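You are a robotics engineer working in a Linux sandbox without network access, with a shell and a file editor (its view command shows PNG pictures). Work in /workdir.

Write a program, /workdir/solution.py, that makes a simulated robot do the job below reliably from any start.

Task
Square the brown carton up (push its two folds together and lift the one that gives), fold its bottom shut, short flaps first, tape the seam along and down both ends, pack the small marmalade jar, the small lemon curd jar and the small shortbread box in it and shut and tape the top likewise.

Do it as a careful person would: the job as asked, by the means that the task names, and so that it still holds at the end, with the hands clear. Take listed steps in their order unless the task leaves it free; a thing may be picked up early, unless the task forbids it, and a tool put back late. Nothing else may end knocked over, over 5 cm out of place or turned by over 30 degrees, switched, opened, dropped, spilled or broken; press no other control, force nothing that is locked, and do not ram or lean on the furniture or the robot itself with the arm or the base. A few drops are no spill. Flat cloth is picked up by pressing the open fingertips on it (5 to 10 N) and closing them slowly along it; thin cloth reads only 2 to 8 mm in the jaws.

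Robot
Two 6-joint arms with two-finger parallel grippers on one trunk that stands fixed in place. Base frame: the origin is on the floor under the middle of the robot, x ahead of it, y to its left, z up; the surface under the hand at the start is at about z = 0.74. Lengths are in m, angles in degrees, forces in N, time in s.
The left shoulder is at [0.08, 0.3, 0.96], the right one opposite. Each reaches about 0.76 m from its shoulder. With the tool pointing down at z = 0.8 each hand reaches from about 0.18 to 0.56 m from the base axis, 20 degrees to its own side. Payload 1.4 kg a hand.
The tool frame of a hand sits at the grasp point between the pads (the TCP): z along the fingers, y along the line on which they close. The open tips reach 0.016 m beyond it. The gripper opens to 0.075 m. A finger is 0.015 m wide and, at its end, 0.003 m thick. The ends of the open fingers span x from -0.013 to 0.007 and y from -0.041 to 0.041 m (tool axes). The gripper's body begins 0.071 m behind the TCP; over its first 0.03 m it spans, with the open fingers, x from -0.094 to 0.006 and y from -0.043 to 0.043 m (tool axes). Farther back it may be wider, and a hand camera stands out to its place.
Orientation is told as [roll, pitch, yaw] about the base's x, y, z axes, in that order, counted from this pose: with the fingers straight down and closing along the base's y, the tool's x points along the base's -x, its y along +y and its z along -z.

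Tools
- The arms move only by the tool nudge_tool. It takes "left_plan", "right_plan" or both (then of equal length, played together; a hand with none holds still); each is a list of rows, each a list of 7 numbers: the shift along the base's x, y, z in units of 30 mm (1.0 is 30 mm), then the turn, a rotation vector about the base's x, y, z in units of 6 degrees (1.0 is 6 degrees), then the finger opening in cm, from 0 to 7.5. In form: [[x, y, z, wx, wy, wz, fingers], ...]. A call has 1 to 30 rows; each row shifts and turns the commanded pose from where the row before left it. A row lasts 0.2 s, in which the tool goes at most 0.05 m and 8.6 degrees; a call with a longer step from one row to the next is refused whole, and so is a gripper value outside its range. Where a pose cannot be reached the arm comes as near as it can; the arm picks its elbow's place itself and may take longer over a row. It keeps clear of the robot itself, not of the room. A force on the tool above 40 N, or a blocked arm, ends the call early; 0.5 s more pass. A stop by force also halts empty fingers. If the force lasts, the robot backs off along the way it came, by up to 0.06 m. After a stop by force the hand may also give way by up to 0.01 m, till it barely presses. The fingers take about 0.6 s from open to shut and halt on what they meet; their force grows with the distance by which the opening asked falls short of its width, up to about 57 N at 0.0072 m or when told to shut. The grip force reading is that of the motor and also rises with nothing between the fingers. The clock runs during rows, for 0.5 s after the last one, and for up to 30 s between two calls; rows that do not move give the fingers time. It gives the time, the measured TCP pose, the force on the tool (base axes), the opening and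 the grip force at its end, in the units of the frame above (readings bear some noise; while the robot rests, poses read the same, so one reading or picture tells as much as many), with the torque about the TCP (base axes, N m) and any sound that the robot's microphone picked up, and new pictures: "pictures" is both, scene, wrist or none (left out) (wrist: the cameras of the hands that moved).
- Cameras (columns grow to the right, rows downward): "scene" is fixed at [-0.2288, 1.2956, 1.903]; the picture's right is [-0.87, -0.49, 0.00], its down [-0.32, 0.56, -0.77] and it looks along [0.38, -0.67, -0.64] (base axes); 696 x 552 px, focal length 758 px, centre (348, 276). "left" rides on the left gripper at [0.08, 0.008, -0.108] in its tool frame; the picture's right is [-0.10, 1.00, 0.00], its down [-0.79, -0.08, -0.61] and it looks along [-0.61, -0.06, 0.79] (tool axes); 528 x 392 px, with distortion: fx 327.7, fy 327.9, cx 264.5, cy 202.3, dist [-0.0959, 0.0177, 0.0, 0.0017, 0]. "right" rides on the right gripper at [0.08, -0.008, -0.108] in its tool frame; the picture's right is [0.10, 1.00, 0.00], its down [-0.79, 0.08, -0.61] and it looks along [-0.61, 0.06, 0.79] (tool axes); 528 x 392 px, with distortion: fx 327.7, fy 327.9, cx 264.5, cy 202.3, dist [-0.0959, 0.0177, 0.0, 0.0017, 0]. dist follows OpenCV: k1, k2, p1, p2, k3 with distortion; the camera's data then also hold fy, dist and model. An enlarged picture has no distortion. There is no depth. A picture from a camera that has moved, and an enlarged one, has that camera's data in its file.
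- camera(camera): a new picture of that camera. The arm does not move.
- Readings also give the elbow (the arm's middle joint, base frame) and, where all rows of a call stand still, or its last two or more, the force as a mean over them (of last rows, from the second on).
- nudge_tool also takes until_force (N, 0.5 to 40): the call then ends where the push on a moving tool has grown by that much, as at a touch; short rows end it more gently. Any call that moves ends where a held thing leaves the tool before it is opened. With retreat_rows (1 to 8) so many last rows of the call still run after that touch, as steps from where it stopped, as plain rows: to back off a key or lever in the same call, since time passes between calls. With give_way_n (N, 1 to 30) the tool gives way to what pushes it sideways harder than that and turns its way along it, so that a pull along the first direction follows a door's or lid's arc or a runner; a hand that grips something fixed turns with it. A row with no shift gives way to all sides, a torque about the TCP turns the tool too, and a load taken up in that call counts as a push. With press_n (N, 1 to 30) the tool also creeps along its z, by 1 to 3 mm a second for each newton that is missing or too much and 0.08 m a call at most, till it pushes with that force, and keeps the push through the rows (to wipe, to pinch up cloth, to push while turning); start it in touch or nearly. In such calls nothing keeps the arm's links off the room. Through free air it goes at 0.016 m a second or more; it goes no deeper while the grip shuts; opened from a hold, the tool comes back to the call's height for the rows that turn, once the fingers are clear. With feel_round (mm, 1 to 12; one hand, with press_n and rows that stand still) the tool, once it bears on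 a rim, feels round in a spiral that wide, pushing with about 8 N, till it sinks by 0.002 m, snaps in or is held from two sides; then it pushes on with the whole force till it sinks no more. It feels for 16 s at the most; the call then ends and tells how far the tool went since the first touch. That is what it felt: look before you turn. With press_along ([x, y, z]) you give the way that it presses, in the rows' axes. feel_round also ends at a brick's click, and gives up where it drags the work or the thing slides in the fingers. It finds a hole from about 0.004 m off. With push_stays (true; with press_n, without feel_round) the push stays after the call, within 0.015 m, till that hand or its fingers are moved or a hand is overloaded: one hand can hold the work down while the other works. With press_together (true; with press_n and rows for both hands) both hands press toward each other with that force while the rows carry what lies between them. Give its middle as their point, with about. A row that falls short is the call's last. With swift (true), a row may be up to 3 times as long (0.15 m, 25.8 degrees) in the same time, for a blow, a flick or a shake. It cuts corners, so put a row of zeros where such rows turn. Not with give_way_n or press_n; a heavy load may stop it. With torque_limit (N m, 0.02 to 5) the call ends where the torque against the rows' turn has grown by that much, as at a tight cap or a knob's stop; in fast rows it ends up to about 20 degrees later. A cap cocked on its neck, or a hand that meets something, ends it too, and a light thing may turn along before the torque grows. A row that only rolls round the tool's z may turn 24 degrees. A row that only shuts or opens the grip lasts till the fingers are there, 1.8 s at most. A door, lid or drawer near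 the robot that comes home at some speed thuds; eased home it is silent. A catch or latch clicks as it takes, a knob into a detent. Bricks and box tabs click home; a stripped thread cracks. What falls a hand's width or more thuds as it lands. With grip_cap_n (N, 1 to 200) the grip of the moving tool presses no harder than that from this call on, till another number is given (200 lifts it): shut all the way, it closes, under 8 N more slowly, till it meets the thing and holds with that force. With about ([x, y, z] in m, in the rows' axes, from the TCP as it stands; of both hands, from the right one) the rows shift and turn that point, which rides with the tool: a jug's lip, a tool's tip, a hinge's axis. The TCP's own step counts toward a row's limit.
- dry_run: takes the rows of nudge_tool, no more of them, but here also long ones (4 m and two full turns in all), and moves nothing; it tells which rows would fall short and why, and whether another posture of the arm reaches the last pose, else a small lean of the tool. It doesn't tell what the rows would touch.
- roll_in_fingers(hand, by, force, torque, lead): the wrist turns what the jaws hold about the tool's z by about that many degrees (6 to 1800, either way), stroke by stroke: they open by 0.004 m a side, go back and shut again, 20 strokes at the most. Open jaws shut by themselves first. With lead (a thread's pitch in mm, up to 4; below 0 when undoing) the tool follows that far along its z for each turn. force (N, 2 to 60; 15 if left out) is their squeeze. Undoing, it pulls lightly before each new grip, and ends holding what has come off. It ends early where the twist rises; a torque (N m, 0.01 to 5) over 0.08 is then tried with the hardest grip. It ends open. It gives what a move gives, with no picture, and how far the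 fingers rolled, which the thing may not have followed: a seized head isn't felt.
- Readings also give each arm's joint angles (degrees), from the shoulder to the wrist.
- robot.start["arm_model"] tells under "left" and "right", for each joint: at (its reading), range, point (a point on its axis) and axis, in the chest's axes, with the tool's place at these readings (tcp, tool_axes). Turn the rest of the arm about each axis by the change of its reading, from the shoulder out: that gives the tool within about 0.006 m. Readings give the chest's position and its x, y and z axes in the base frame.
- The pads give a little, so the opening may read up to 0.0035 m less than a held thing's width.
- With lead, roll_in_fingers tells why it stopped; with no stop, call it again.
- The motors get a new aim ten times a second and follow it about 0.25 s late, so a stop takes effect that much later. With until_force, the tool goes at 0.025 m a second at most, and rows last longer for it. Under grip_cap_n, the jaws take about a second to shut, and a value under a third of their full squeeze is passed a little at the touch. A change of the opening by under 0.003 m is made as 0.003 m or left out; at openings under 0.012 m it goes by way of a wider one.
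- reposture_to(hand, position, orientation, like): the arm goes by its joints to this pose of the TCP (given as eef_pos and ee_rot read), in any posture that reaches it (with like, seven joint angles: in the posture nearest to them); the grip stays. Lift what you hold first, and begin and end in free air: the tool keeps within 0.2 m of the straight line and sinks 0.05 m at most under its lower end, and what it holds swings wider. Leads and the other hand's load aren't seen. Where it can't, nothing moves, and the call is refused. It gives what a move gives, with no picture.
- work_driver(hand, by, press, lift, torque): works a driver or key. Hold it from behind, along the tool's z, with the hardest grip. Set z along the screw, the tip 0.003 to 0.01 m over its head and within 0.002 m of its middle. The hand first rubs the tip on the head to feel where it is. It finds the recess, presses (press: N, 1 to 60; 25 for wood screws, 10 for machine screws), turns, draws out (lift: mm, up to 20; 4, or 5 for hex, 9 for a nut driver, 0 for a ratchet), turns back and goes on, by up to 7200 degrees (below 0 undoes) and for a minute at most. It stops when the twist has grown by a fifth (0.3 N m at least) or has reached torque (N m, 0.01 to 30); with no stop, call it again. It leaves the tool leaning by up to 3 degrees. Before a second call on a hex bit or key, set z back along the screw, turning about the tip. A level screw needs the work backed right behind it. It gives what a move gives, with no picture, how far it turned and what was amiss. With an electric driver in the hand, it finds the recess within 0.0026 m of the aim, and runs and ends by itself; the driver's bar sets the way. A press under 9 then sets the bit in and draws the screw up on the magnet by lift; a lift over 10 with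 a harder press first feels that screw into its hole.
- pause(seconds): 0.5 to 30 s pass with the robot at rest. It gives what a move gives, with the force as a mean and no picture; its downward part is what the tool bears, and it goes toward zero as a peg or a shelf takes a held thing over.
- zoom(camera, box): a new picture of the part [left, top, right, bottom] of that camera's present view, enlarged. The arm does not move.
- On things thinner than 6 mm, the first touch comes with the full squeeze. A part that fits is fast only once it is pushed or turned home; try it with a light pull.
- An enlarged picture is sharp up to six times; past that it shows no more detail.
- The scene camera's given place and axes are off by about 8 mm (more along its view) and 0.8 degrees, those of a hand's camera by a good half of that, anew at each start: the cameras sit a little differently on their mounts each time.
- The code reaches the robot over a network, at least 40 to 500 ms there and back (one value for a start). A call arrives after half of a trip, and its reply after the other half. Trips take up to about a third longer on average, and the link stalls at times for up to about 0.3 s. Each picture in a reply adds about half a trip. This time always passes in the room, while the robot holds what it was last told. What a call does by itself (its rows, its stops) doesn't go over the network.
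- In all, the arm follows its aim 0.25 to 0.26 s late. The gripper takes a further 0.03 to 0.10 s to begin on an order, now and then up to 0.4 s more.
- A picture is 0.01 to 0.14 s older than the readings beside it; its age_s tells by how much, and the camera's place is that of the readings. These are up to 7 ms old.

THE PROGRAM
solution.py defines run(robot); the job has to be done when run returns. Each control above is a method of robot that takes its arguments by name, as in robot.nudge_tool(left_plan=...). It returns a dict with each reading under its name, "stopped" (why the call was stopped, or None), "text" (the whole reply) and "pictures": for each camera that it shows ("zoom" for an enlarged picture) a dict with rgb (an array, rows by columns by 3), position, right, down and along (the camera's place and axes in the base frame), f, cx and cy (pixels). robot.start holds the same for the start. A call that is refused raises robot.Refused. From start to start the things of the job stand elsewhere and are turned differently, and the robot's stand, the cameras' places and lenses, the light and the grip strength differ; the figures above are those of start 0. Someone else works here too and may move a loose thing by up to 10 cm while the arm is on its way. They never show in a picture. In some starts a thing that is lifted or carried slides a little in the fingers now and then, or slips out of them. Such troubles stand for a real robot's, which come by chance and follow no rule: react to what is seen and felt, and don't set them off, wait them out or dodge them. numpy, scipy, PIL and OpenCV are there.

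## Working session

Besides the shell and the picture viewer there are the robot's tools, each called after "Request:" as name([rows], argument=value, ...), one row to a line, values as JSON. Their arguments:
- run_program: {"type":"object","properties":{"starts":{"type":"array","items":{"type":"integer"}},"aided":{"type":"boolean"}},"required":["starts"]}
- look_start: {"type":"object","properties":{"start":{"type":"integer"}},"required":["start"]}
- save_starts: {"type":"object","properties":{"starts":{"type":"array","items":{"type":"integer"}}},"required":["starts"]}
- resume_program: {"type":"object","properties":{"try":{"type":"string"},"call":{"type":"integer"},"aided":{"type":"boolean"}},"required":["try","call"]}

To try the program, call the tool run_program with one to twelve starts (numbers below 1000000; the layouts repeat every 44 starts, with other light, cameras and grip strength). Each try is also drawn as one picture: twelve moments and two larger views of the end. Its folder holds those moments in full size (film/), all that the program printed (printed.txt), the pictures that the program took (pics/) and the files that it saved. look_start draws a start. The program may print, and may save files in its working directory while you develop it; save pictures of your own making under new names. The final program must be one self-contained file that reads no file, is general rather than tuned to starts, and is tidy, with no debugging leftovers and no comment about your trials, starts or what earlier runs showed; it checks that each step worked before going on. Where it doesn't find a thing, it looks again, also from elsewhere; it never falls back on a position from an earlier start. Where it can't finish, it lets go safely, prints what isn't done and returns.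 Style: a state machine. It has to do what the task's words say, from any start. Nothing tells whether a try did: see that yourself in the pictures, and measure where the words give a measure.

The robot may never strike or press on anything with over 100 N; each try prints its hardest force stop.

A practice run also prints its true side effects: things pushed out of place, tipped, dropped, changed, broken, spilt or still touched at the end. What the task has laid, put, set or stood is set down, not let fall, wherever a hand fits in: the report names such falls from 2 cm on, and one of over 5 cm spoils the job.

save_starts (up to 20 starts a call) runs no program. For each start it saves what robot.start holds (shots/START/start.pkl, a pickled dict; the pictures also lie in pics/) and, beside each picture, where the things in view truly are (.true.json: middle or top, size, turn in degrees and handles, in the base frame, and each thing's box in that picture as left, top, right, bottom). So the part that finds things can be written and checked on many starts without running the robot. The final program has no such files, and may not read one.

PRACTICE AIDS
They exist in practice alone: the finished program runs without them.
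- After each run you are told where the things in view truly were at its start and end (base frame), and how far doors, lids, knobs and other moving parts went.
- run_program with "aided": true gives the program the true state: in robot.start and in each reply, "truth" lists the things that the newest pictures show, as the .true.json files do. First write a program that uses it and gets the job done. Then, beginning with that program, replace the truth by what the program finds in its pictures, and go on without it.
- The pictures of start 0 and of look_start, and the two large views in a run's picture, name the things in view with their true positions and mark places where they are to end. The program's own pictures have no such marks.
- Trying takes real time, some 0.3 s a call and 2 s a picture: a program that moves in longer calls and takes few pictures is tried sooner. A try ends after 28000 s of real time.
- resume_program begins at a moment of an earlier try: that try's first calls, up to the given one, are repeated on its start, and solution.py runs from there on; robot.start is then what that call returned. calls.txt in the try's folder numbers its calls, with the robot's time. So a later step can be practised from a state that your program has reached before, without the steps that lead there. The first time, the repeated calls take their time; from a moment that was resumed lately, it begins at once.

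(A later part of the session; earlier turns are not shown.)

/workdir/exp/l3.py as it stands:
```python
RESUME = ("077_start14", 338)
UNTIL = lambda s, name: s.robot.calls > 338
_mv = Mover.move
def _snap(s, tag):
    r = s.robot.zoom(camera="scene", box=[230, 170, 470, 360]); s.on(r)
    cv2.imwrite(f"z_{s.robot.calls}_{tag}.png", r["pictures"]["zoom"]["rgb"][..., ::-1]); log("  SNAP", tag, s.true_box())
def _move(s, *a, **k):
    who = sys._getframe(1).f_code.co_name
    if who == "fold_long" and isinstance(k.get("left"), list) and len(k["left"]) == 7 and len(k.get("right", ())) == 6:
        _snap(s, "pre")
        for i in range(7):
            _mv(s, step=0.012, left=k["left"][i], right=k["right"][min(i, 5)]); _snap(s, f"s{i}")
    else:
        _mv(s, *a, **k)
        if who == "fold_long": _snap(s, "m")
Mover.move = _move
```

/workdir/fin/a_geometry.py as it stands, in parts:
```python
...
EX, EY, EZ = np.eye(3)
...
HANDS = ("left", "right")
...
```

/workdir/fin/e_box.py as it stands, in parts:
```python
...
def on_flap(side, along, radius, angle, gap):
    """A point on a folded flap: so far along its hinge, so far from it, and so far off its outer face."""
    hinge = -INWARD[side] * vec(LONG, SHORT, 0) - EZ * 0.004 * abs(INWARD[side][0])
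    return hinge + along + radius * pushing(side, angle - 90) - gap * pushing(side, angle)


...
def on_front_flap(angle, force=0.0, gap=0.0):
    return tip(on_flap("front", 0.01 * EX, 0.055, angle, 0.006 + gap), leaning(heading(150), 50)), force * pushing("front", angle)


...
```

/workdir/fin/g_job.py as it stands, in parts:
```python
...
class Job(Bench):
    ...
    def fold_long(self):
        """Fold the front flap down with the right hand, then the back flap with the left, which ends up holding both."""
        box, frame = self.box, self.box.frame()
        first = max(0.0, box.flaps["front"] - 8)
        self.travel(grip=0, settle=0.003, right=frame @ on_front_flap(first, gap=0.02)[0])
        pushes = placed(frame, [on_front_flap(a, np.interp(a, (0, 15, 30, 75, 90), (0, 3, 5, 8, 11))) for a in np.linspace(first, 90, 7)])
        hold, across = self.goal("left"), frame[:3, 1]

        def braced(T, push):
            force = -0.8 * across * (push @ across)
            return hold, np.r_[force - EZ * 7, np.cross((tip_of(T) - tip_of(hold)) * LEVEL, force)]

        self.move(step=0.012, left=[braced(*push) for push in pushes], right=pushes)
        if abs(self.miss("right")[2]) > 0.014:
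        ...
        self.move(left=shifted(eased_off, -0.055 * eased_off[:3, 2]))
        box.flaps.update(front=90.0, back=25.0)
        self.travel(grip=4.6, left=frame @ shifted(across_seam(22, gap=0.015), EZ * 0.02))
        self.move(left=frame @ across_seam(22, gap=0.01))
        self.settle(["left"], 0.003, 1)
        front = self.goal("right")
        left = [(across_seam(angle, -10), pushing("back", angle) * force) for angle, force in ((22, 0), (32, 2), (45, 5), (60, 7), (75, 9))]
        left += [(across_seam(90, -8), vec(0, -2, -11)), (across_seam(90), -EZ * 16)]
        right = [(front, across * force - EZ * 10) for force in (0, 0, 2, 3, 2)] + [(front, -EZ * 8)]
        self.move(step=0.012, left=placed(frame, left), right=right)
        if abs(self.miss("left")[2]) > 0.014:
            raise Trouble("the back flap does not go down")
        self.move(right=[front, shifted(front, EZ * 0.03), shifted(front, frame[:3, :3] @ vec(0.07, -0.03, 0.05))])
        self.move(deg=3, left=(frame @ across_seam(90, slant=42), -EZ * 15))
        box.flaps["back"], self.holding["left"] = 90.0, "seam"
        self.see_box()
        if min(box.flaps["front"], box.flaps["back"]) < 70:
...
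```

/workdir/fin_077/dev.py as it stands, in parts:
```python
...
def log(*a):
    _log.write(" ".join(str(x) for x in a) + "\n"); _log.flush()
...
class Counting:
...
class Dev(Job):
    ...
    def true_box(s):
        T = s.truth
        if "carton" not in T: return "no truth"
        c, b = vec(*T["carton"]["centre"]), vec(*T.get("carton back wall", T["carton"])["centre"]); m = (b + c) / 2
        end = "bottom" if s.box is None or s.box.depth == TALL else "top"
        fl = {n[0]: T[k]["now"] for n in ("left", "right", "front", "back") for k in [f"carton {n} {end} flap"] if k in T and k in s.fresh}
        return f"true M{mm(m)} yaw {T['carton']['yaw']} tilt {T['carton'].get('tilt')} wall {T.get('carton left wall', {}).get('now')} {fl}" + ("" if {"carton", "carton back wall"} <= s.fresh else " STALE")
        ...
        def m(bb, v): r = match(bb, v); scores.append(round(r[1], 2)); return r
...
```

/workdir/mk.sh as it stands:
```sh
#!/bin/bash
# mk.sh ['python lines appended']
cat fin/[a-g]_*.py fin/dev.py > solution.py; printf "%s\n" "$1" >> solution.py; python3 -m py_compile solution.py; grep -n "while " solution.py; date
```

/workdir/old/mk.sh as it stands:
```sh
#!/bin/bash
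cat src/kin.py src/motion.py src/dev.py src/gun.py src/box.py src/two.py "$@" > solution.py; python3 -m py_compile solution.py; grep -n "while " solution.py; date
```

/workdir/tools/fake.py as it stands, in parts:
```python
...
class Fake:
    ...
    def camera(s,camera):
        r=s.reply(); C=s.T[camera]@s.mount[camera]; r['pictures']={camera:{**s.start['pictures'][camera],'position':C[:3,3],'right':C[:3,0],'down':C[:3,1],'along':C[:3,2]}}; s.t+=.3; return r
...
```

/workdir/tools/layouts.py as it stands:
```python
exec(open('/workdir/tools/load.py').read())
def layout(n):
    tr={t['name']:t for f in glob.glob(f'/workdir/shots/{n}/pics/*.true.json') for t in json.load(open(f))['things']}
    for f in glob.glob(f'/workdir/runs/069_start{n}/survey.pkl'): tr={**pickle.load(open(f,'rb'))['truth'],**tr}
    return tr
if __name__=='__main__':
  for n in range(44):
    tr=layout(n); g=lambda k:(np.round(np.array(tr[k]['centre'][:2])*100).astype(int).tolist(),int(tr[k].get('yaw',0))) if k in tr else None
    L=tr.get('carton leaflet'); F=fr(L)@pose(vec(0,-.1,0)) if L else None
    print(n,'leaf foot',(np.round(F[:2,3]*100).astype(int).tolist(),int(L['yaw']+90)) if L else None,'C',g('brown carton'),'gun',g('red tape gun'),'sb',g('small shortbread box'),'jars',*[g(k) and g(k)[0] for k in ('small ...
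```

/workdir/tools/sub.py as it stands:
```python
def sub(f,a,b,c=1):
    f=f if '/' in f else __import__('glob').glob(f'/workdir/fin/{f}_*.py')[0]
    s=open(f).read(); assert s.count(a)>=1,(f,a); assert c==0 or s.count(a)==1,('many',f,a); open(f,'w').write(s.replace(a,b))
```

View /workdir/runs/077_start14/film.png

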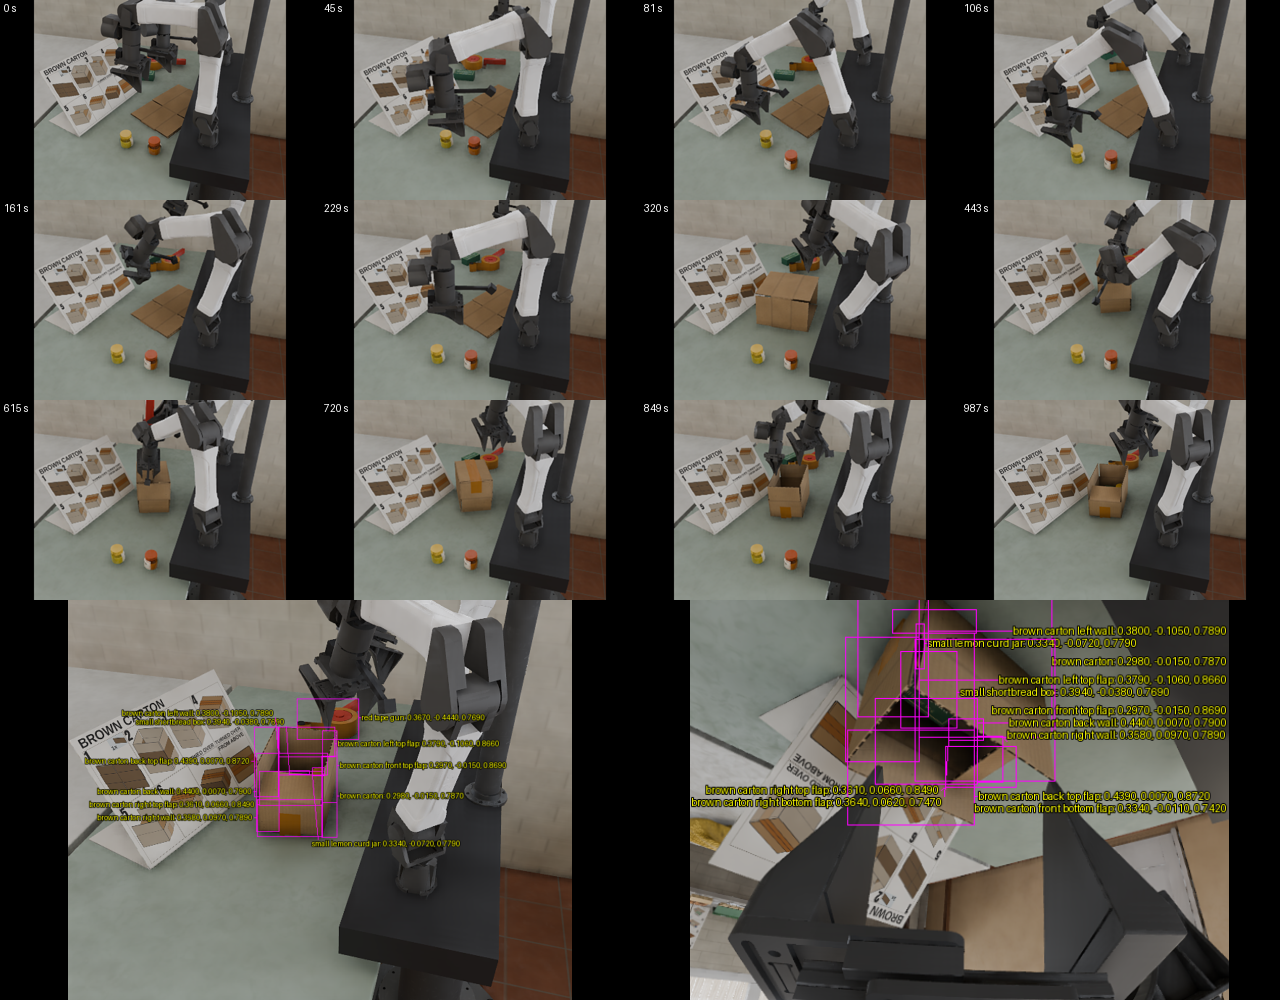

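```bash
cd /workdir && python3 - <<'E'
s=open('exp/l3.py').read()
a=s.index('def _snap'); b=s.index('def _move')
s=s[:a]+'''def _snap(s, tag):
    ims = []
    for h in HANDS:
        r = s.robot.camera(camera=h); ims.append(r["pictures"][h]["rgb"][..., ::-1])
    cv2.imwrite(f"z_{s.robot.calls}_{tag}.png", np.vstack(ims)); log("  SNAP", tag, s.true_box())
'''+s[b:]
s=s.replace('if who == "fold_long": _snap(s, "m")','if who == "fold_long" and "right" in k: _snap(s, "m")')
open('exp/l3.py','w').write(s)
E
./mk.sh "$(cat exp/l3.py)"
```

```text
885:    It is TALL while it stands on its unfolded top flaps and LOW once its bottom is shut. Lying, it has its back wall uppermost.
1742:        """Lay a strip up the right end and along the seam while the left hand holds the carton, and cut it beyond the left end."""
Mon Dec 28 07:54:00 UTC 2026
```

Request:
resume_program(try="077_start14", call=338, aided=true)

```text
start 14: the program crashed; ended at 498 s after 0 calls; force stops 0; side effects: gr carton back bottom is still touched; picture: runs/080_start14/film.png
truly, at the start (base frame, m): brown carton middle [0.282, 0.063, 0.742], turned -118.0 degrees; small marmalade jar middle [0.257, 0.288, 0.771], turned 12.0 degrees; brown carton inside top [0.247, 0.082, 0.813], turned -118.0 degrees; small lemon curd jar middle [0.375, 0.282, 0.771], turned -25.0 degrees; small shortbread box middle [0.47, -0.231, 0.76], turned -174.0 degrees; brown carton back wall middle [0.216, -0.06, 0.751], turned to 178.0 degrees (shut 90.0, open 0.0); brown carton back top flap middle [0.287, -0.099, 0.751], turned to 0.0 degrees (shut 90.0, open 0.0); brown carton front top flap middle [0.354, 0.024, 0.742], turned to 0.0 degrees (shut 90.0, open 0.0); brown carton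 left wall middle [0.296, 0.089, 0.748], turned to 2.0 degrees (shut 90.0, open 0.0); brown carton back bottom flap middle [0.144, -0.022, 0.751], turned to 0.0 degrees (shut 90.0, open 0.0); brown carton left top flap middle [0.364, 0.052, 0.748], turned to 0.0 degrees (shut 90.0, open 0.0); brown carton front bottom flap middle [0.21, 0.101, 0.742], turned to 0.0 degrees (shut 90.0, open 0.0); brown carton left bottom flap middle [0.228, 0.126, 0.748], turned to 0.0 degrees (shut 90.0, open 0.0); carton leaflet middle [0.61, 0.063, 0.873], turned -107.0 degrees; red tape gun middle [0.426, -0.386, 0.769], turned 9.0 degrees
truly, at the end (base frame, m): brown carton middle [0.292, -0.076, 0.857], turned -71.0 degrees; small marmalade jar middle [0.248, 0.359, 0.771], turned 103.0 degrees; small lemon curd jar middle [0.377, 0.365, 0.771], turned -26.0 degrees; small shortbread box middle [0.494, -0.429, 0.76], turned -119.0 degrees; brown carton left bottom flap middle [0.337, 0.006, 0.896], turned to 94.0 degrees (shut 90.0, open 0.0); brown carton back bottom flap middle [0.406, -0.043, 0.928], turned to 43.1 degrees (shut 90.0, open 0.0); brown carton left wall middle [0.327, 0.04, 0.856], turned to 87.2 degrees (shut 90.0, open 0.0); brown carton front bottom flap middle [0.319, -0.067, 0.924], turned to 53.0 degrees (shut 90.0, open 0.0); brown carton back wall middle [0.429, -0.036, 0.856], turned to 92.8 degrees (shut 90.0, open 0.0); brown carton right bottom flap middle [0.384, -0.118, 0.899], turned to 88.5 degrees (shut 90.0, open 0.0); brown carton left top flap middle [0.327, 0.04, 0.779], turned to 0.0 degrees (shut 90.0, open 0.0); brown carton back top flap middle [0.426, -0.037, 0.775], turned to 6.1 degrees (shut 90.0, open 0.0); brown carton right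 wall middle [0.394, -0.152, 0.857], turned to 87.2 degrees (shut 90.0, open 0.0); brown carton front top flap middle [0.292, -0.076, 0.775], turned to 1.0 degrees (shut 90.0, open 0.0); brown carton right top flap middle [0.394, -0.153, 0.779], turned to -0.2 degrees (shut 90.0, open 0.0); carton leaflet middle [0.637, 0.057, 0.873], turned -106.0 degrees
truly, parts that move: brown carton back wall turns from 90 (shut) to 0 (open) degrees: 178 at the start, 45 to 178 on the way, 92.8 at the end; brown carton back top flap turns from 90 (shut) to 0 (open) degrees: 0 at the start, -0.7 to 18.9 on the way, 6.1 at the end; brown carton front top flap turns from 90 (shut) to 0 (open) degrees: 0 at the start, -0.9 to 4.8 on the way, 1 at the end; brown carton left wall turns from 90 (shut) to 0 (open) degrees: 2 at the start, 2 to 135 on the way, 87.2 at the end; brown carton back bottom flap turns from 90 (shut) to 0 (open) degrees: 0 at the start, -26.7 to 44 on the way, 43.1 at the end; brown carton left top flap turns from 90 (shut) to 0 (open) degrees: 0 at the start, 0 to 0 on the way, 0 at the end; brown carton front bottom flap turns from 90 (shut) to 0 (open) degrees: 0 at the start, -1.5 to 90.4 on the way, 53 at the end; brown carton left bottom flap turns from 90 (shut) to 0 (open) degrees: 0 at the start, 0 to 169.1 on the way, 94 at the end
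Traceback (most recent call last):
  File "solution.py", line 2023, in run
    J = Dev(Counting(robot))
  File "solution.py", line 1964, in __init__
    s.truth = {}; s.shots = []; s.sounds = []; s.joint_log = []; s.fresh = set(); super().__init__(robot); robot.on = s.on
                                                                                  ~~~~~~~~~~~~~~~~^^^^^^^
  File "solution.py", line 1285, in __init__
    super().__init__(robot)
    ~~~~~~~~~~~~~~~~^^^^^^^
  File "solution.py", line 1052, in __init__
    super().__init__(robot)
    ~~~~~~~~~~~~~~~~^^^^^^^
  File "solution.py", line 443, in __init__
    self.arms = {h: Arm(h, robot.start) for h in HANDS}
                    ~~~^^^^^^^^^^^^^^^^
  File "solution.py", line 297, in __init__
    self.mount = inv(read_pose(start, hand)) @ camera_pose(start["pictures"][hand])
                                                           ~~~~~~~~~~~~~~~~~^^^^^^
KeyError: 'left'
```

```bash
cd /workdir && python3 - <<'E'
exec(open('/workdir/tools/sub.py').read())
sub('/workdir/fin/dev.py','''    J = Dev(Counting(robot))
    if RESUME:
''','''    if not RESUME: J = Dev(Counting(robot))
    else:
        J = Dev.__new__(Dev); J.robot = Counting(robot); J.robot.on = J.on; J.last = robot.start; J.shots = []; J.joint_log = []
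''')
E
./mk.sh "$(cat exp/l3.py)"
```

```text
885:    It is TALL while it stands on its unfolded top flaps and LOW once its bottom is shut. Lying, it has its back wall uppermost.
1742:        """Lay a strip up the right end and along the seam while the left hand holds the carton, and cut it beyond the left end."""
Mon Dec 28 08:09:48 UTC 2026
```

Request:
resume_program(try="077_start14", call=338, aided=true)

```text
start 14: the program ran to its end; ended at 536 s after 41 calls; force stops 0; side effects: none; picture: runs/081_start14/film.png
truly, at the start (base frame, m): brown carton middle [0.282, 0.063, 0.742], turned -118.0 degrees; small marmalade jar middle [0.257, 0.288, 0.771], turned 12.0 degrees; brown carton inside top [0.247, 0.082, 0.813], turned -118.0 degrees; small lemon curd jar middle [0.375, 0.282, 0.771], turned -25.0 degrees; small shortbread box middle [0.47, -0.231, 0.76], turned -174.0 degrees; brown carton back wall middle [0.216, -0.06, 0.751], turned to 178.0 degrees (shut 90.0, open 0.0); brown carton back top flap middle [0.287, -0.099, 0.751], turned to 0.0 degrees (shut 90.0, open 0.0); brown carton front top flap middle [0.354, 0.024, 0.742], turned to 0.0 degrees (shut 90.0, open 0.0); brown carton left wall middle [0.296, 0.089, 0.748], turned to 2.0 degrees (shut 90.0, open 0.0); brown carton back bottom flap middle [0.144, -0.022, 0.751], turned to 0.0 degrees (shut 90.0, open 0.0); brown carton left top flap middle [0.364, 0.052, 0.748], turned to 0.0 degrees (shut 90.0, open 0.0); brown carton front bottom flap middle [0.21, 0.101, 0.742], turned to 0.0 degrees (shut 90.0, open 0.0); brown carton left bottom flap middle [0.228, 0.126, 0.748], turned to 0.0 degrees (shut 90.0, open 0.0); carton leaflet middle [0.61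, 0.063, 0.873], turned -107.0 degrees; red tape gun middle [0.426, -0.386, 0.769], turned 9.0 degrees
truly, at the end (base frame, m): brown carton middle [0.265, -0.095, 0.856], turned -66.0 degrees; small marmalade jar middle [0.248, 0.359, 0.771], turned 103.0 degrees; brown carton inside top [0.331, -0.066, 0.896], turned -66.0 degrees; small lemon curd jar middle [0.377, 0.365, 0.771], turned -26.0 degrees; small shortbread box middle [0.494, -0.429, 0.76], turned -119.0 degrees; red tape gun middle [0.358, -0.429, 0.769], turned 70.0 degrees; brown carton right wall middle [0.373, -0.162, 0.856], turned to 87.4 degrees (shut 90.0, open 0.0); brown carton right bottom flap middle [0.36, -0.129, 0.9], turned to 87.7 degrees (shut 90.0, open 0.0); brown carton front bottom flap middle [0.292, -0.083, 0.924], turned to 53.2 degrees (shut 90.0, open 0.0); brown carton right top flap middle [0.373, -0.162, 0.779], turned to -0.2 degrees (shut 90.0, open 0.0); brown carton front top flap middle [0.266, -0.094, 0.775], turned to 1.6 degrees (shut 90.0, open 0.0); brown carton back bottom flap middle [0.387, -0.048, 0.935], turned to 22.7 degrees (shut 90.0, open 0.0); brown carton left wall middle [0.291, 0.025, 0.856], turned to 87.4 degrees (shut 90.0, open 0.0); brown carton back wall middle [0.399, -0.042, 0.856], turned to 92.6 degrees (shut 90.0, open 0.0); brown carton left bottom flap middle [0.304, -0.008, 0.896], turned to 94.1 degrees (shut 90.0, open 0.0); brown carton left top flap middle [0.291, 0.025, 0.779], turned to 0.0 degrees (shut 90.0, open 0.0)
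truly, parts that move: brown carton back wall turns from 90 (shut) to 0 (open) degrees: 178 at the start, 92.4 to 178 on the way, 92.6 at the end; brown carton back top flap turns from 90 (shut) to 0 (open) degrees: 0 at the start, 0 to 7.6 on the way, 3 at the end; brown carton front top flap turns from 90 (shut) to 0 (open) degrees: 0 at the start, -0.4 to 4.2 on the way, 1.6 at the end; brown carton left wall turns from 90 (shut) to 0 (open) degrees: 2 at the start, 2 to 87.6 on the way, 87.4 at the end; brown carton back bottom flap turns from 90 (shut) to 0 (open) degrees: 0 at the start, 0 to 43.4 on the way, 22.7 at the end; brown carton left top flap turns from 90 (shut) to 0 (open) degrees: 0 at the start, 0 to 0 on the way, 0 at the end; brown carton front bottom flap turns from 90 (shut) to 0 (open) degrees: 0 at the start, 0 to 90.4 on the way, 53.2 at the end; brown carton left bottom flap turns from 90 (shut) to 0 (open) degrees: 0 at the start, 0 to 94.3 on the way, 94.1 at the end
fold_long: stopped in row 4 (left hand): the arm was blocked (hand on something outside)
stopped in take_stock
```

```bash
cd /workdir && cat runs/081_start14/log.txt | sed 's/, /,/g; s/^ *//; s/<<module>:[0-9]*//' | cut -c1-170 | head -40; ls runs/081_start14/z_*; python3 - <<'E'
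import cv2,glob,numpy as np
fs=sorted(glob.glob('/workdir/runs/081_start14/z_*'),key=lambda f:int(f.split('z_')[1].split('_')[0]))
ims=[cv2.resize(cv2.imread(f),None,fx=.62,fy=.62) for f in fs[:8]]
ims+= [ims[0]*0]*(8-len(ims))
cv2.imwrite('/workdir/view/m.png',np.vstack([np.hstack(ims[:4]),np.hstack(ims[4:8])]))
E
```

```text
== c338 t498 real1 fold_long
c339 t500 _move:2047<travel:562 R[-1,-5,-3] a2 f[-1,2,4] w0 
c340 t501 settle:573<travel:566 R[2,1,0] a1 f[-7,0,-2] w0 
c341 t504 _move:2047<fold_long:1698 L[-6,-1,-3] a1 f[2,-2,4] w3 R[5,3,-3] a1 f[0,1,14] w0 
SNAP m true M[359,-56,856] yaw -71.0 tilt 90 wall 87.6 {'l': 94.0,'r': 90.0,'f': 90.4,'b': 43.4}
c344 t505 _move:2047<fold_long:1702 L[-4,-3,-2] a1 f[-1,-3,-5] w3 
c345 t506 _move:2047<unpinch:1584 L[-4,-3,-1] a1 f[0,-3,-5] w3 
c346 t508 fingers:577<unpinch:1585 L[-4,-2,-2] a1 f[0,-2,-5] w30 
c347 t508 _move:2047<fold_long:1704 L[5,0,8] a2 f[5,-4,0] w30 
c348 t511 _move:2047<travel:562 L[-2,0,-1] a0 f[-7,4,-4] w46 
c349 t512 _move:2047<fold_long:1707 L[-1,1,-1] a0 f[0,3,2] w46 
SNAP pre true M[362,-56,856] yaw -71.0 tilt 90 wall 87.6 {'l': 93.9,'r': 90.0,'f': 90.4,'b': 22.7}
c352 t513 _move:2045<fold_long:1713 L[-1,0,1] a1 f[-9,1,-3] w46 R[7,3,-3] a2 f[0,1,12] w0 
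SNAP s0 true M[362,-56,856] yaw -71.0 tilt 90 wall 87.6 {'l': 93.9,'r': 90.0,'f': 90.4,'b': 22.7}
c355 t514 _move:2045<fold_long:1713 L[-1,-2,0] a1 f[10,0,3] w46 R[7,3,-3] a2 f[-2,2,12] w0 
SNAP s1 true M[360,-56,856] yaw -71.0 tilt 90 wall 87.6 {'l': 93.9,'r': 90.0,'f': 90.4,'b': 26.8}
c358 t516 _move:2045<fold_long:1713 L[-13,-3,-10] a3 f[7,-2,2] w46 R[3,-4,-18] a2 f[1,1,6] w0 
SNAP s2 true M[336,-68,856] yaw -68.0 tilt 90 wall 87.2 {'l': 93.9,'r': 90.2,'f': 88.7,'b': 25.3}
c361 t517 _move:2045<fold_long:1713 L[-4,2,-7] a1 f[10,-1,5] w46 R[3,-4,-18] a2 f[-2,1,8] w0 
SNAP s3 true M[336,-68,856] yaw -68.0 tilt 90 wall 87.2 {'l': 93.9,'r': 90.2,'f': 88.7,'b': 28.7}
c364 t518 _move:2045<fold_long:1713 L[5,7,-8] a3 f[4,2,9] w46 R[2,-5,-19] a2 f[-2,1,6] w0 
SNAP s4 true M[334,-68,856] yaw -68.0 tilt 90 wall 87.2 {'l': 93.9,'r': 90.7,'f': 88.9,'b': 27.1}
c367 t519 _move:2045<fold_long:1713 L[7,6,-8] a3 f[4,0,10] w46 R[0,-4,-19] a2 f[1,0,6] w0 
SNAP s5 true M[332,-70,856] yaw -67.0 tilt 90 wall 87.2 {'l': 93.9,'r': 90.8,'f': 88.4,'b': 22.9}
c370 t520 _move:2045<fold_long:1713 L[8,8,-10] a4 f[6,-4,10] w46 R[0,-4,-19] a2 f[2,1,5] w0 
SNAP s6 true M[332,-70,856] yaw -67.0 tilt 90 wall 87.2 {'l': 94.0,'r': 90.8,'f': 88.5,'b': 22.9}
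c373 t523 _move:2047<fold_long:1716 R[4,2,-4] a1 f[0,1,-5] w0 
SNAP m true M[332,-70,856] yaw -67.0 tilt 90 wall 87.3 {'l': 94.3,'r': 87.9,'f': 53.2,'b': 22.9}
TEXT left joints allow a turn about the tool's z of: [90.0,-150.0] | stops so far: 1 | stopped in row 4 (left hand): the arm was blocked (hand on something outside); the 
c376 t525 _move:2047<fold_long:1717 L[-1,0,0] a0 f[1,0,0] w46 stopped in row 4 (left hand): the arm was blocked (hand on something outside); the commanded pose is now the
!! TROUBLE fold_long stopped in row 4 (left hand): the arm was blocked (hand on something outside) ['fold_long:1717','_move:2047','move:537','send:1971']
c377 t529 _move:2047<travel:562 R[1,0,-1] a1 f[-9,4,-4] w0 
c378 t532 _move:2047<rise:1924 L[0,1,-4] a1 f[0,-1,-4] w46 
c379 t536 _move:2047<travel:562 L[-1,2,-3] a1 f[0,-2,2] w46 
== c379 t536 real112 take_stock
== end 112
runs/081_start14/z_343_m.png
runs/081_start14/z_351_pre.png
runs/081_start14/z_354_s0.png
runs/081_start14/z_357_s1.png
runs/081_start14/z_360_s2.png
runs/081_start14/z_363_s3.png
runs/081_start14/z_366_s4.png
runs/081_start14/z_369_s5.png
runs/081_start14/z_372_s6.png
runs/081_start14/z_375_m.png
```

View /workdir/view/m.png

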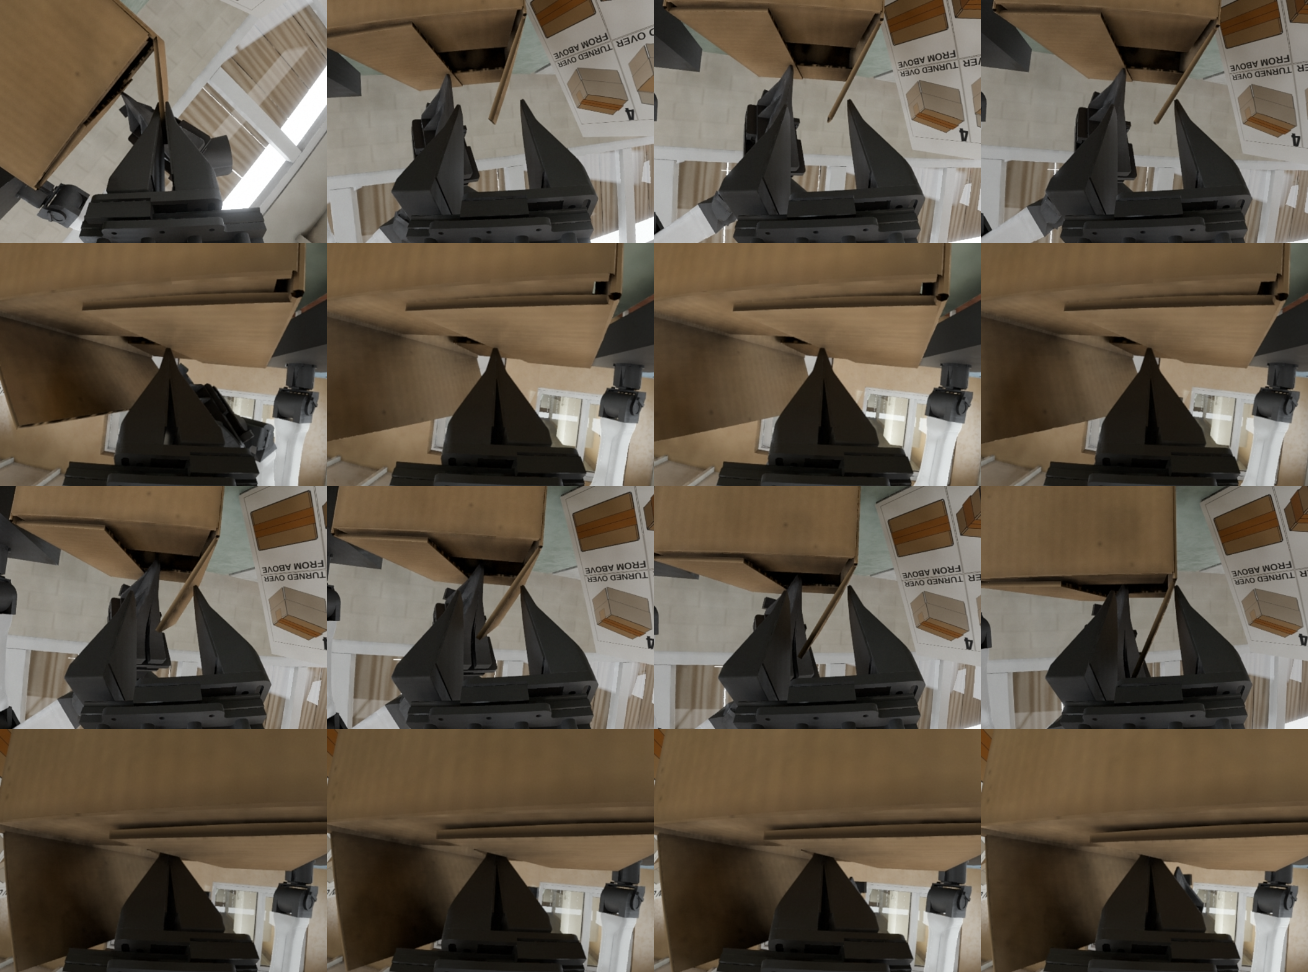

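```bash
cd /workdir && python3 - <<'E'
exec(open('/workdir/tools/sub.py').read())
sub('e','on_flap("front", 0.01 * EX, 0.055, angle, 0.006 + gap)','on_flap("front", 0.01 * EX, np.interp(angle, (30, 90), (0.054, 0.043)), angle, 0.006 + gap)')
sub('g','(0, 3, 5, 8, 11))','(0, 3, 5, 9, 12))')
sub('g','right = [(front, across * force - EZ * 10) for force in (0, 0, 2, 3, 2)] + [(front, -EZ * 8)]','right = [(front, across * force - EZ * 12) for force in (0, 0, 2, 3, 2)] + [(front, -EZ * 9)]')
E
cat > exp/l4.py <<'E'
RESUME = ("077_start14", 338)
UNTIL = lambda s, name: name == "steer" or s.robot.calls > 400
E
./mk.sh "$(cat exp/l4.py)"
```

```text
885:    It is TALL while it stands on its unfolded top flaps and LOW once its bottom is shut. Lying, it has its back wall uppermost.
1742:        """Lay a strip up the right end and along the seam while the left hand holds the carton, and cut it beyond the left end."""
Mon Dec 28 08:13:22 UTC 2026
```

Request:
resume_program(try="077_start14", call=338, aided=true)

```text
start 14: the program ran to its end; ended at 592 s after 46 calls; force stops 0; side effects: none; picture: runs/082_start14/film.png
truly, at the start (base frame, m): brown carton middle [0.282, 0.063, 0.742], turned -118.0 degrees; small marmalade jar middle [0.257, 0.288, 0.771], turned 12.0 degrees; brown carton inside top [0.247, 0.082, 0.813], turned -118.0 degrees; small lemon curd jar middle [0.375, 0.282, 0.771], turned -25.0 degrees; small shortbread box middle [0.47, -0.231, 0.76], turned -174.0 degrees; brown carton back wall middle [0.216, -0.06, 0.751], turned to 178.0 degrees (shut 90.0, open 0.0); brown carton back top flap middle [0.287, -0.099, 0.751], turned to 0.0 degrees (shut 90.0, open 0.0); brown carton front top flap middle [0.354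, 0.024, 0.742], turned to 0.0 degrees (shut 90.0, open 0.0); brown carton left wall middle [0.296, 0.089, 0.748], turned to 2.0 degrees (shut 90.0, open 0.0); brown carton back bottom flap middle [0.144, -0.022, 0.751], turned to 0.0 degrees (shut 90.0, open 0.0); brown carton left top flap middle [0.364, 0.052, 0.748], turned to 0.0 degrees (shut 90.0, open 0.0); brown carton front bottom flap middle [0.21, 0.101, 0.742], turned to 0.0 degrees (shut 90.0, open 0.0); brown carton left bottom flap middle [0.228, 0.126, 0.748], turned to 0.0 degrees (shut 90.0, open 0.0); carton leaflet middle [0.61, 0.063, 0.873], turned -107.0 degrees; red tape gun middle [0.426, -0.386, 0.769], turned 9.0 degrees
truly, at the end (base frame, m): brown carton middle [0.291, -0.077, 0.856], turned -71.0 degrees; small marmalade jar middle [0.248, 0.359, 0.771], turned 103.0 degrees; brown carton inside top [0.359, -0.053, 0.896], turned -71.0 degrees; small lemon curd jar middle [0.377, 0.365, 0.771], turned -26.0 degrees; small shortbread box middle [0.494, -0.429, 0.76], turned -119.0 degrees; brown carton left bottom flap middle [0.337, 0.006, 0.896], turned to 93.9 degrees (shut 90.0, open 0.0); brown carton front bottom flap middle [0.325, -0.065, 0.902], turned to 90.3 degrees (shut 90.0, open 0.0); brown carton left wall middle [0.327, 0.04, 0.856], turned to 87.6 degrees (shut 90.0, open 0.0); brown carton right bottom flap middle [0.383, -0.118, 0.898], turned to 90.0 degrees (shut 90.0, open 0.0); brown carton back bottom flap middle [0.395, -0.047, 0.902], turned to 89.9 degrees (shut 90.0, open 0.0); brown carton right wall middle [0.393, -0.152, 0.856], turned to 87.6 degrees (shut 90.0, open 0.0); brown carton back wall middle [0.429, -0.035, 0.856], turned to 92.4 degrees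 (shut 90.0, open 0.0); brown carton left top flap middle [0.327, 0.04, 0.779], turned to 0.0 degrees (shut 90.0, open 0.0); brown carton front top flap middle [0.291, -0.076, 0.775], turned to 0.8 degrees (shut 90.0, open 0.0); brown carton right top flap middle [0.393, -0.152, 0.779], turned to -0.2 degrees (shut 90.0, open 0.0); brown carton back top flap middle [0.425, -0.037, 0.775], turned to 6.2 degrees (shut 90.0, open 0.0)
truly, parts that move: brown carton back wall turns from 90 (shut) to 0 (open) degrees: 178 at the start, 92.3 to 178 on the way, 92.4 at the end; brown carton back top flap turns from 90 (shut) to 0 (open) degrees: 0 at the start, 0 to 7.1 on the way, 6.2 at the end; brown carton front top flap turns from 90 (shut) to 0 (open) degrees: 0 at the start, -0.1 to 2.5 on the way, 0.8 at the end; brown carton left wall turns from 90 (shut) to 0 (open) degrees: 2 at the start, 2 to 87.7 on the way, 87.6 at the end; brown carton back bottom flap turns from 90 (shut) to 0 (open) degrees: 0 at the start, 0 to 90 on the way, 89.9 at the end; brown carton left top flap turns from 90 (shut) to 0 (open) degrees: 0 at the start, 0 to 0 on the way, 0 at the end; brown carton front bottom flap turns from 90 (shut) to 0 (open) degrees: 0 at the start, 0 to 90.4 on the way, 90.3 at the end; brown carton left bottom flap turns from 90 (shut) to 0 (open) degrees: 0 at the start, 0 to 94 on the way, 93.9 at the end
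stopped in steer
```

```bash
cd /workdir; cat runs/082_start14/log.txt | sed 's/, /,/g; s/^ *//; s/<<module>:[0-9]*//' | cut -c1-150 | head -60
```

```text
== c338 t498 real1 fold_long
c339 t500 travel:562<fold_long:1690 R[-2,-5,-4] a2 f[-1,2,4] w0 
c340 t501 settle:573<travel:566 R[2,1,0] a1 f[-7,0,-2] w0 
c341 t504 fold_long:1698 L[-6,-2,-3] a2 f[3,-3,4] w3 R[7,1,-3] a1 f[0,0,15] w0 
c342 t505 fold_long:1702 L[-4,-3,-1] a1 f[0,-4,-7] w3 
c343 t506 unpinch:1584<fold_long:1703 L[-4,-4,-1] a1 f[1,-2,-6] w3 
c344 t507 fingers:577<unpinch:1585 L[-4,-4,-1] a1 f[0,-2,-4] w30 
c345 t508 fold_long:1704 L[5,0,8] a2 f[6,-5,-1] w30 
c346 t511 travel:562<fold_long:1706 L[-2,-1,0] a1 f[-6,4,-4] w46 
c347 t512 fold_long:1707 L[3,-1,1] a1 f[4,1,4] w46 
c348 t512 settle:573<fold_long:1708 L[0,1,-2] a0 f[5,-2,0] w46 
c349 t516 fold_long:1713 L[-5,3,-6] a1 f[3,-2,14] w46 R[12,5,-3] a3 f[3,2,10] w0 
c350 t518 fold_long:1716 R[2,0,-1] a1 f[1,2,-5] w0 
c351 t519 fold_long:1717 L[0,1,-5] a1 f[-3,3,12] w46 
c352 t522 travel:562<look:1108 R[2,4,1] a1 f[1,-2,-5] w75 
BOX c353 exp[373,-51][-70,1,39,91,90,90] est[370,-52][-72,-1,40,91,92,93]  sc[0.96] 5s | true M[360,-56,856] yaw -71.0 tilt 90 wall 87.6 {'l': 93.9,'r
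== c353 t522 real54 take_gun
c354 t527 travel:562<lift:1215 R[-3,-11,-4] a3 f[-1,1,3] w75 
FIND c355 tape gun [360,-420] -> [360,-420] 69 share 0.74 | true [358,-429,769] 70.0 0
c356 t529 lift:1223<lift:1473 R[-5,-9,-2] a3 f[0,0,3] w75 
c357 t529 settle:573<lift:1224 R[-2,0,0] a0 f[-3,1,3] w75 
c358 t531 fingers:577<lift:1225 R[-2,3,1] a1 f[-4,2,4] w22 
c359 t532 lift:1232<lift:1473 R[2,2,-3] a1 f[-1,0,-9] w22 
c360 t533 take_gun:1731 R[4,2,-3] a1 f[0,0,-8] w22 
c361 t538 travel:562<take_gun:1738 R[-1,6,-2] a1 f[8,0,-1] w22 
== c361 t538 real98 tape
c362 t539 tape:1751 R[2,-2,3] a1 f[-1,-3,2] w22 
c363 t540 settle:573<tape:1752 R[0,1,2] a0 f[2,0,0] w22 
c364 t542 tape:1754 R[0,-2,-1] a2 f[11,-5,-2] w22 L[0,0,-4] a1 f[-1,4,12] w46  rip 
c365 t548 tape:1757 R[1,-3,3] a1 f[-5,-7,-9] w22 L[0,1,-5] a1 f[-2,1,10] w46  rip,rip 
c366 t550 tape:1759 R[0,-2,-8] a1 f[0,-1,4] w22 
c367 t553 tape:1760 R[3,-3,0] a1 f[-1,-7,4] w22  rip,rip 
c368 t555 tape:1762 L[4,0,6] a1 f[3,-2,2] w46 
c369 t559 travel:562<tape:1764 L[-3,-1,2] a1 f[-4,-3,-4] w46 
c371 t567 tape:1766 R[0,-7,9] a3 f[0,-13,-3] w22  rip,rip,rip  rip 
c372 t569 tape:1770 R[0,3,-3] a1 f[1,11,-6] w22 
c373 t570 tape:1770 R[0,4,2] a1 f[2,10,-4] w22 
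c374 t571 tape:1770 R[0,2,2] a1 f[2,9,-4] w22 
c375 t572 tape:1770 R[0,2,7] a2 f[3,9,-3] w22  snap 
c376 t577 tape:1775 R[-2,-8,10] a3 f[4,3,2] w22 
c377 t583 travel:562<set_down:1251 R[-8,-4,-1] a2 f[-1,1,-1] w22 
c378 t584 set_down:1254<tape:1776 R[4,-7,6] a2 f[0,0,3] w22 
c379 t585 release:1245<set_down:1255 R[3,-7,2] a2 f[0,-2,8] w22 
c380 t586 fingers:577<release:1246 R[-1,-7,-6] a2 f[0,-1,4] w74 
c381 t587 set_down:1256<tape:1776 R[1,-8,-2] a2 f[-1,0,-4] w74 
== c381 t587 real227 take_stock
c382 t592 travel:562<look:1108 R[2,-4,1] a1 f[0,0,-5] w74 L[1,0,1] a0 f[2,-1,-4] w75 
BARE 1 0.0 [np.float64(0.0),np.float64(0.0)]
BOX c384 exp[370,-52][108,-1,91,40,93,92] est[369,-53][109,0,90,90,90,90]  sc[0.92] 11s | true M[360,-56,856] yaw -71.0 tilt 90 wall 87.6 {'l': 93.9,'
== c384 t592 real237 steer
== end 237
```

```bash
cd /workdir && ./mk.sh && wc -l solution.py fin/*.py && (time python3 tools/fj.py 36 14 -q) 2>&1 | tail -30
```

```text
885:    It is TALL while it stands on its unfolded top flaps and LOW once its bottom is shut. Lying, it has its back wall uppermost.
1742:        """Lay a strip up the right end and along the seam while the left hand holds the carton, and cut it beyond the left end."""
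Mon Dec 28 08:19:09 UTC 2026
  2032 solution.py
   266 fin/a_geometry.py
   312 fin/b_motion.py
   158 fin/c_views.py
   136 fin/d_things.py
   100 fin/dev.py
   170 fin/e_box.py
   228 fin/f_bench.py
   661 fin/g_job.py
  4063 total
== start 36
   push_leaflet 11s None l leaflet -22 row6/9 b2 [529 138 786]@push_leaflet:1422 r leaflet -22 row8/9 b2 [480 -97 786]@push_leaflet:1422 l leaflet -16 row0/2 b0 [523 140 782]@push_leaflet:1423 r leaflet -16 row0/2 b14 [464 -99 782]@push_leaflet:1423
Not done: square the carton up; shut and tape the bottom; pack the shortbread box; pack the lemon curd jar; pack the marmalade jar; shut and tape the top; put the tape gun back
36 spot 0.47 t 130 calls 62 pics 30 cpu 7 
== start 14
   push_leaflet 11s None l leaflet -22 row6/9 b2 [574 171 786]@push_leaflet:1422 r leaflet -22 row6/9 b16 [511 -35 786]@push_leaflet:1422 l leaflet -16 row0/2 b0 [568 173 782]@push_leaflet:1423 r leaflet -16 row0/2 b14 [504 -33 782]@push_leaflet:1423
Not done: square the carton up; shut and tape the bottom; pack the shortbread box; pack the lemon curd jar; pack the marmalade jar; shut and tape the top; put the tape gun back
14 spot 0.49 t 135 calls 61 pics 30 cpu 6 

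real	0m13.294s
user	0m12.989s
sys	0m0.377s
```

```bash
cd /workdir && (time python3 tools/fj.py 29 34 -q) 2>&1 | tail -30; python3 tools/fj.py 36 2>&1 | tail -20 | cut -c1-300
```

```text
== start 29
Not done: square the carton up; shut and tape the bottom; pack the shortbread box; pack the lemon curd jar; pack the marmalade jar; shut and tape the top; put the tape gun back
29 spot 0.67 t 127 calls 54 pics 31 cpu 6 
== start 34
Not done: square the carton up; shut and tape the bottom; pack the shortbread box; pack the lemon curd jar; pack the marmalade jar; shut and tape the top; put the tape gun back
34 spot 0.52 t 113 calls 48 pics 27 cpu 4 

real	0m10.504s
user	0m10.271s
sys	0m0.412s
== start 36
   push_leaflet 11s None l leaflet -22 row6/9 b2 [529 138 786]@push_leaflet:1422 r leaflet -22 row8/9 b2 [480 -97 786]@push_leaflet:1422 l leaflet -16 row0/2 b0 [523 140 782]@push_leaflet:1423 r leaflet -16 row0/2 b14 [464 -99 782]@push_leaflet:1423
   stand_up 16s [  0.36   0.   -85.  ] r trunk -13 row12/13 b6 [157 -32 883]@stand_up:1557 r trunk -6 row0/4 b10 [155 -40 892]@stand_up:1558
Done.
36 spot 0.47 t 868 calls 363 pics 96 cpu 16 
```

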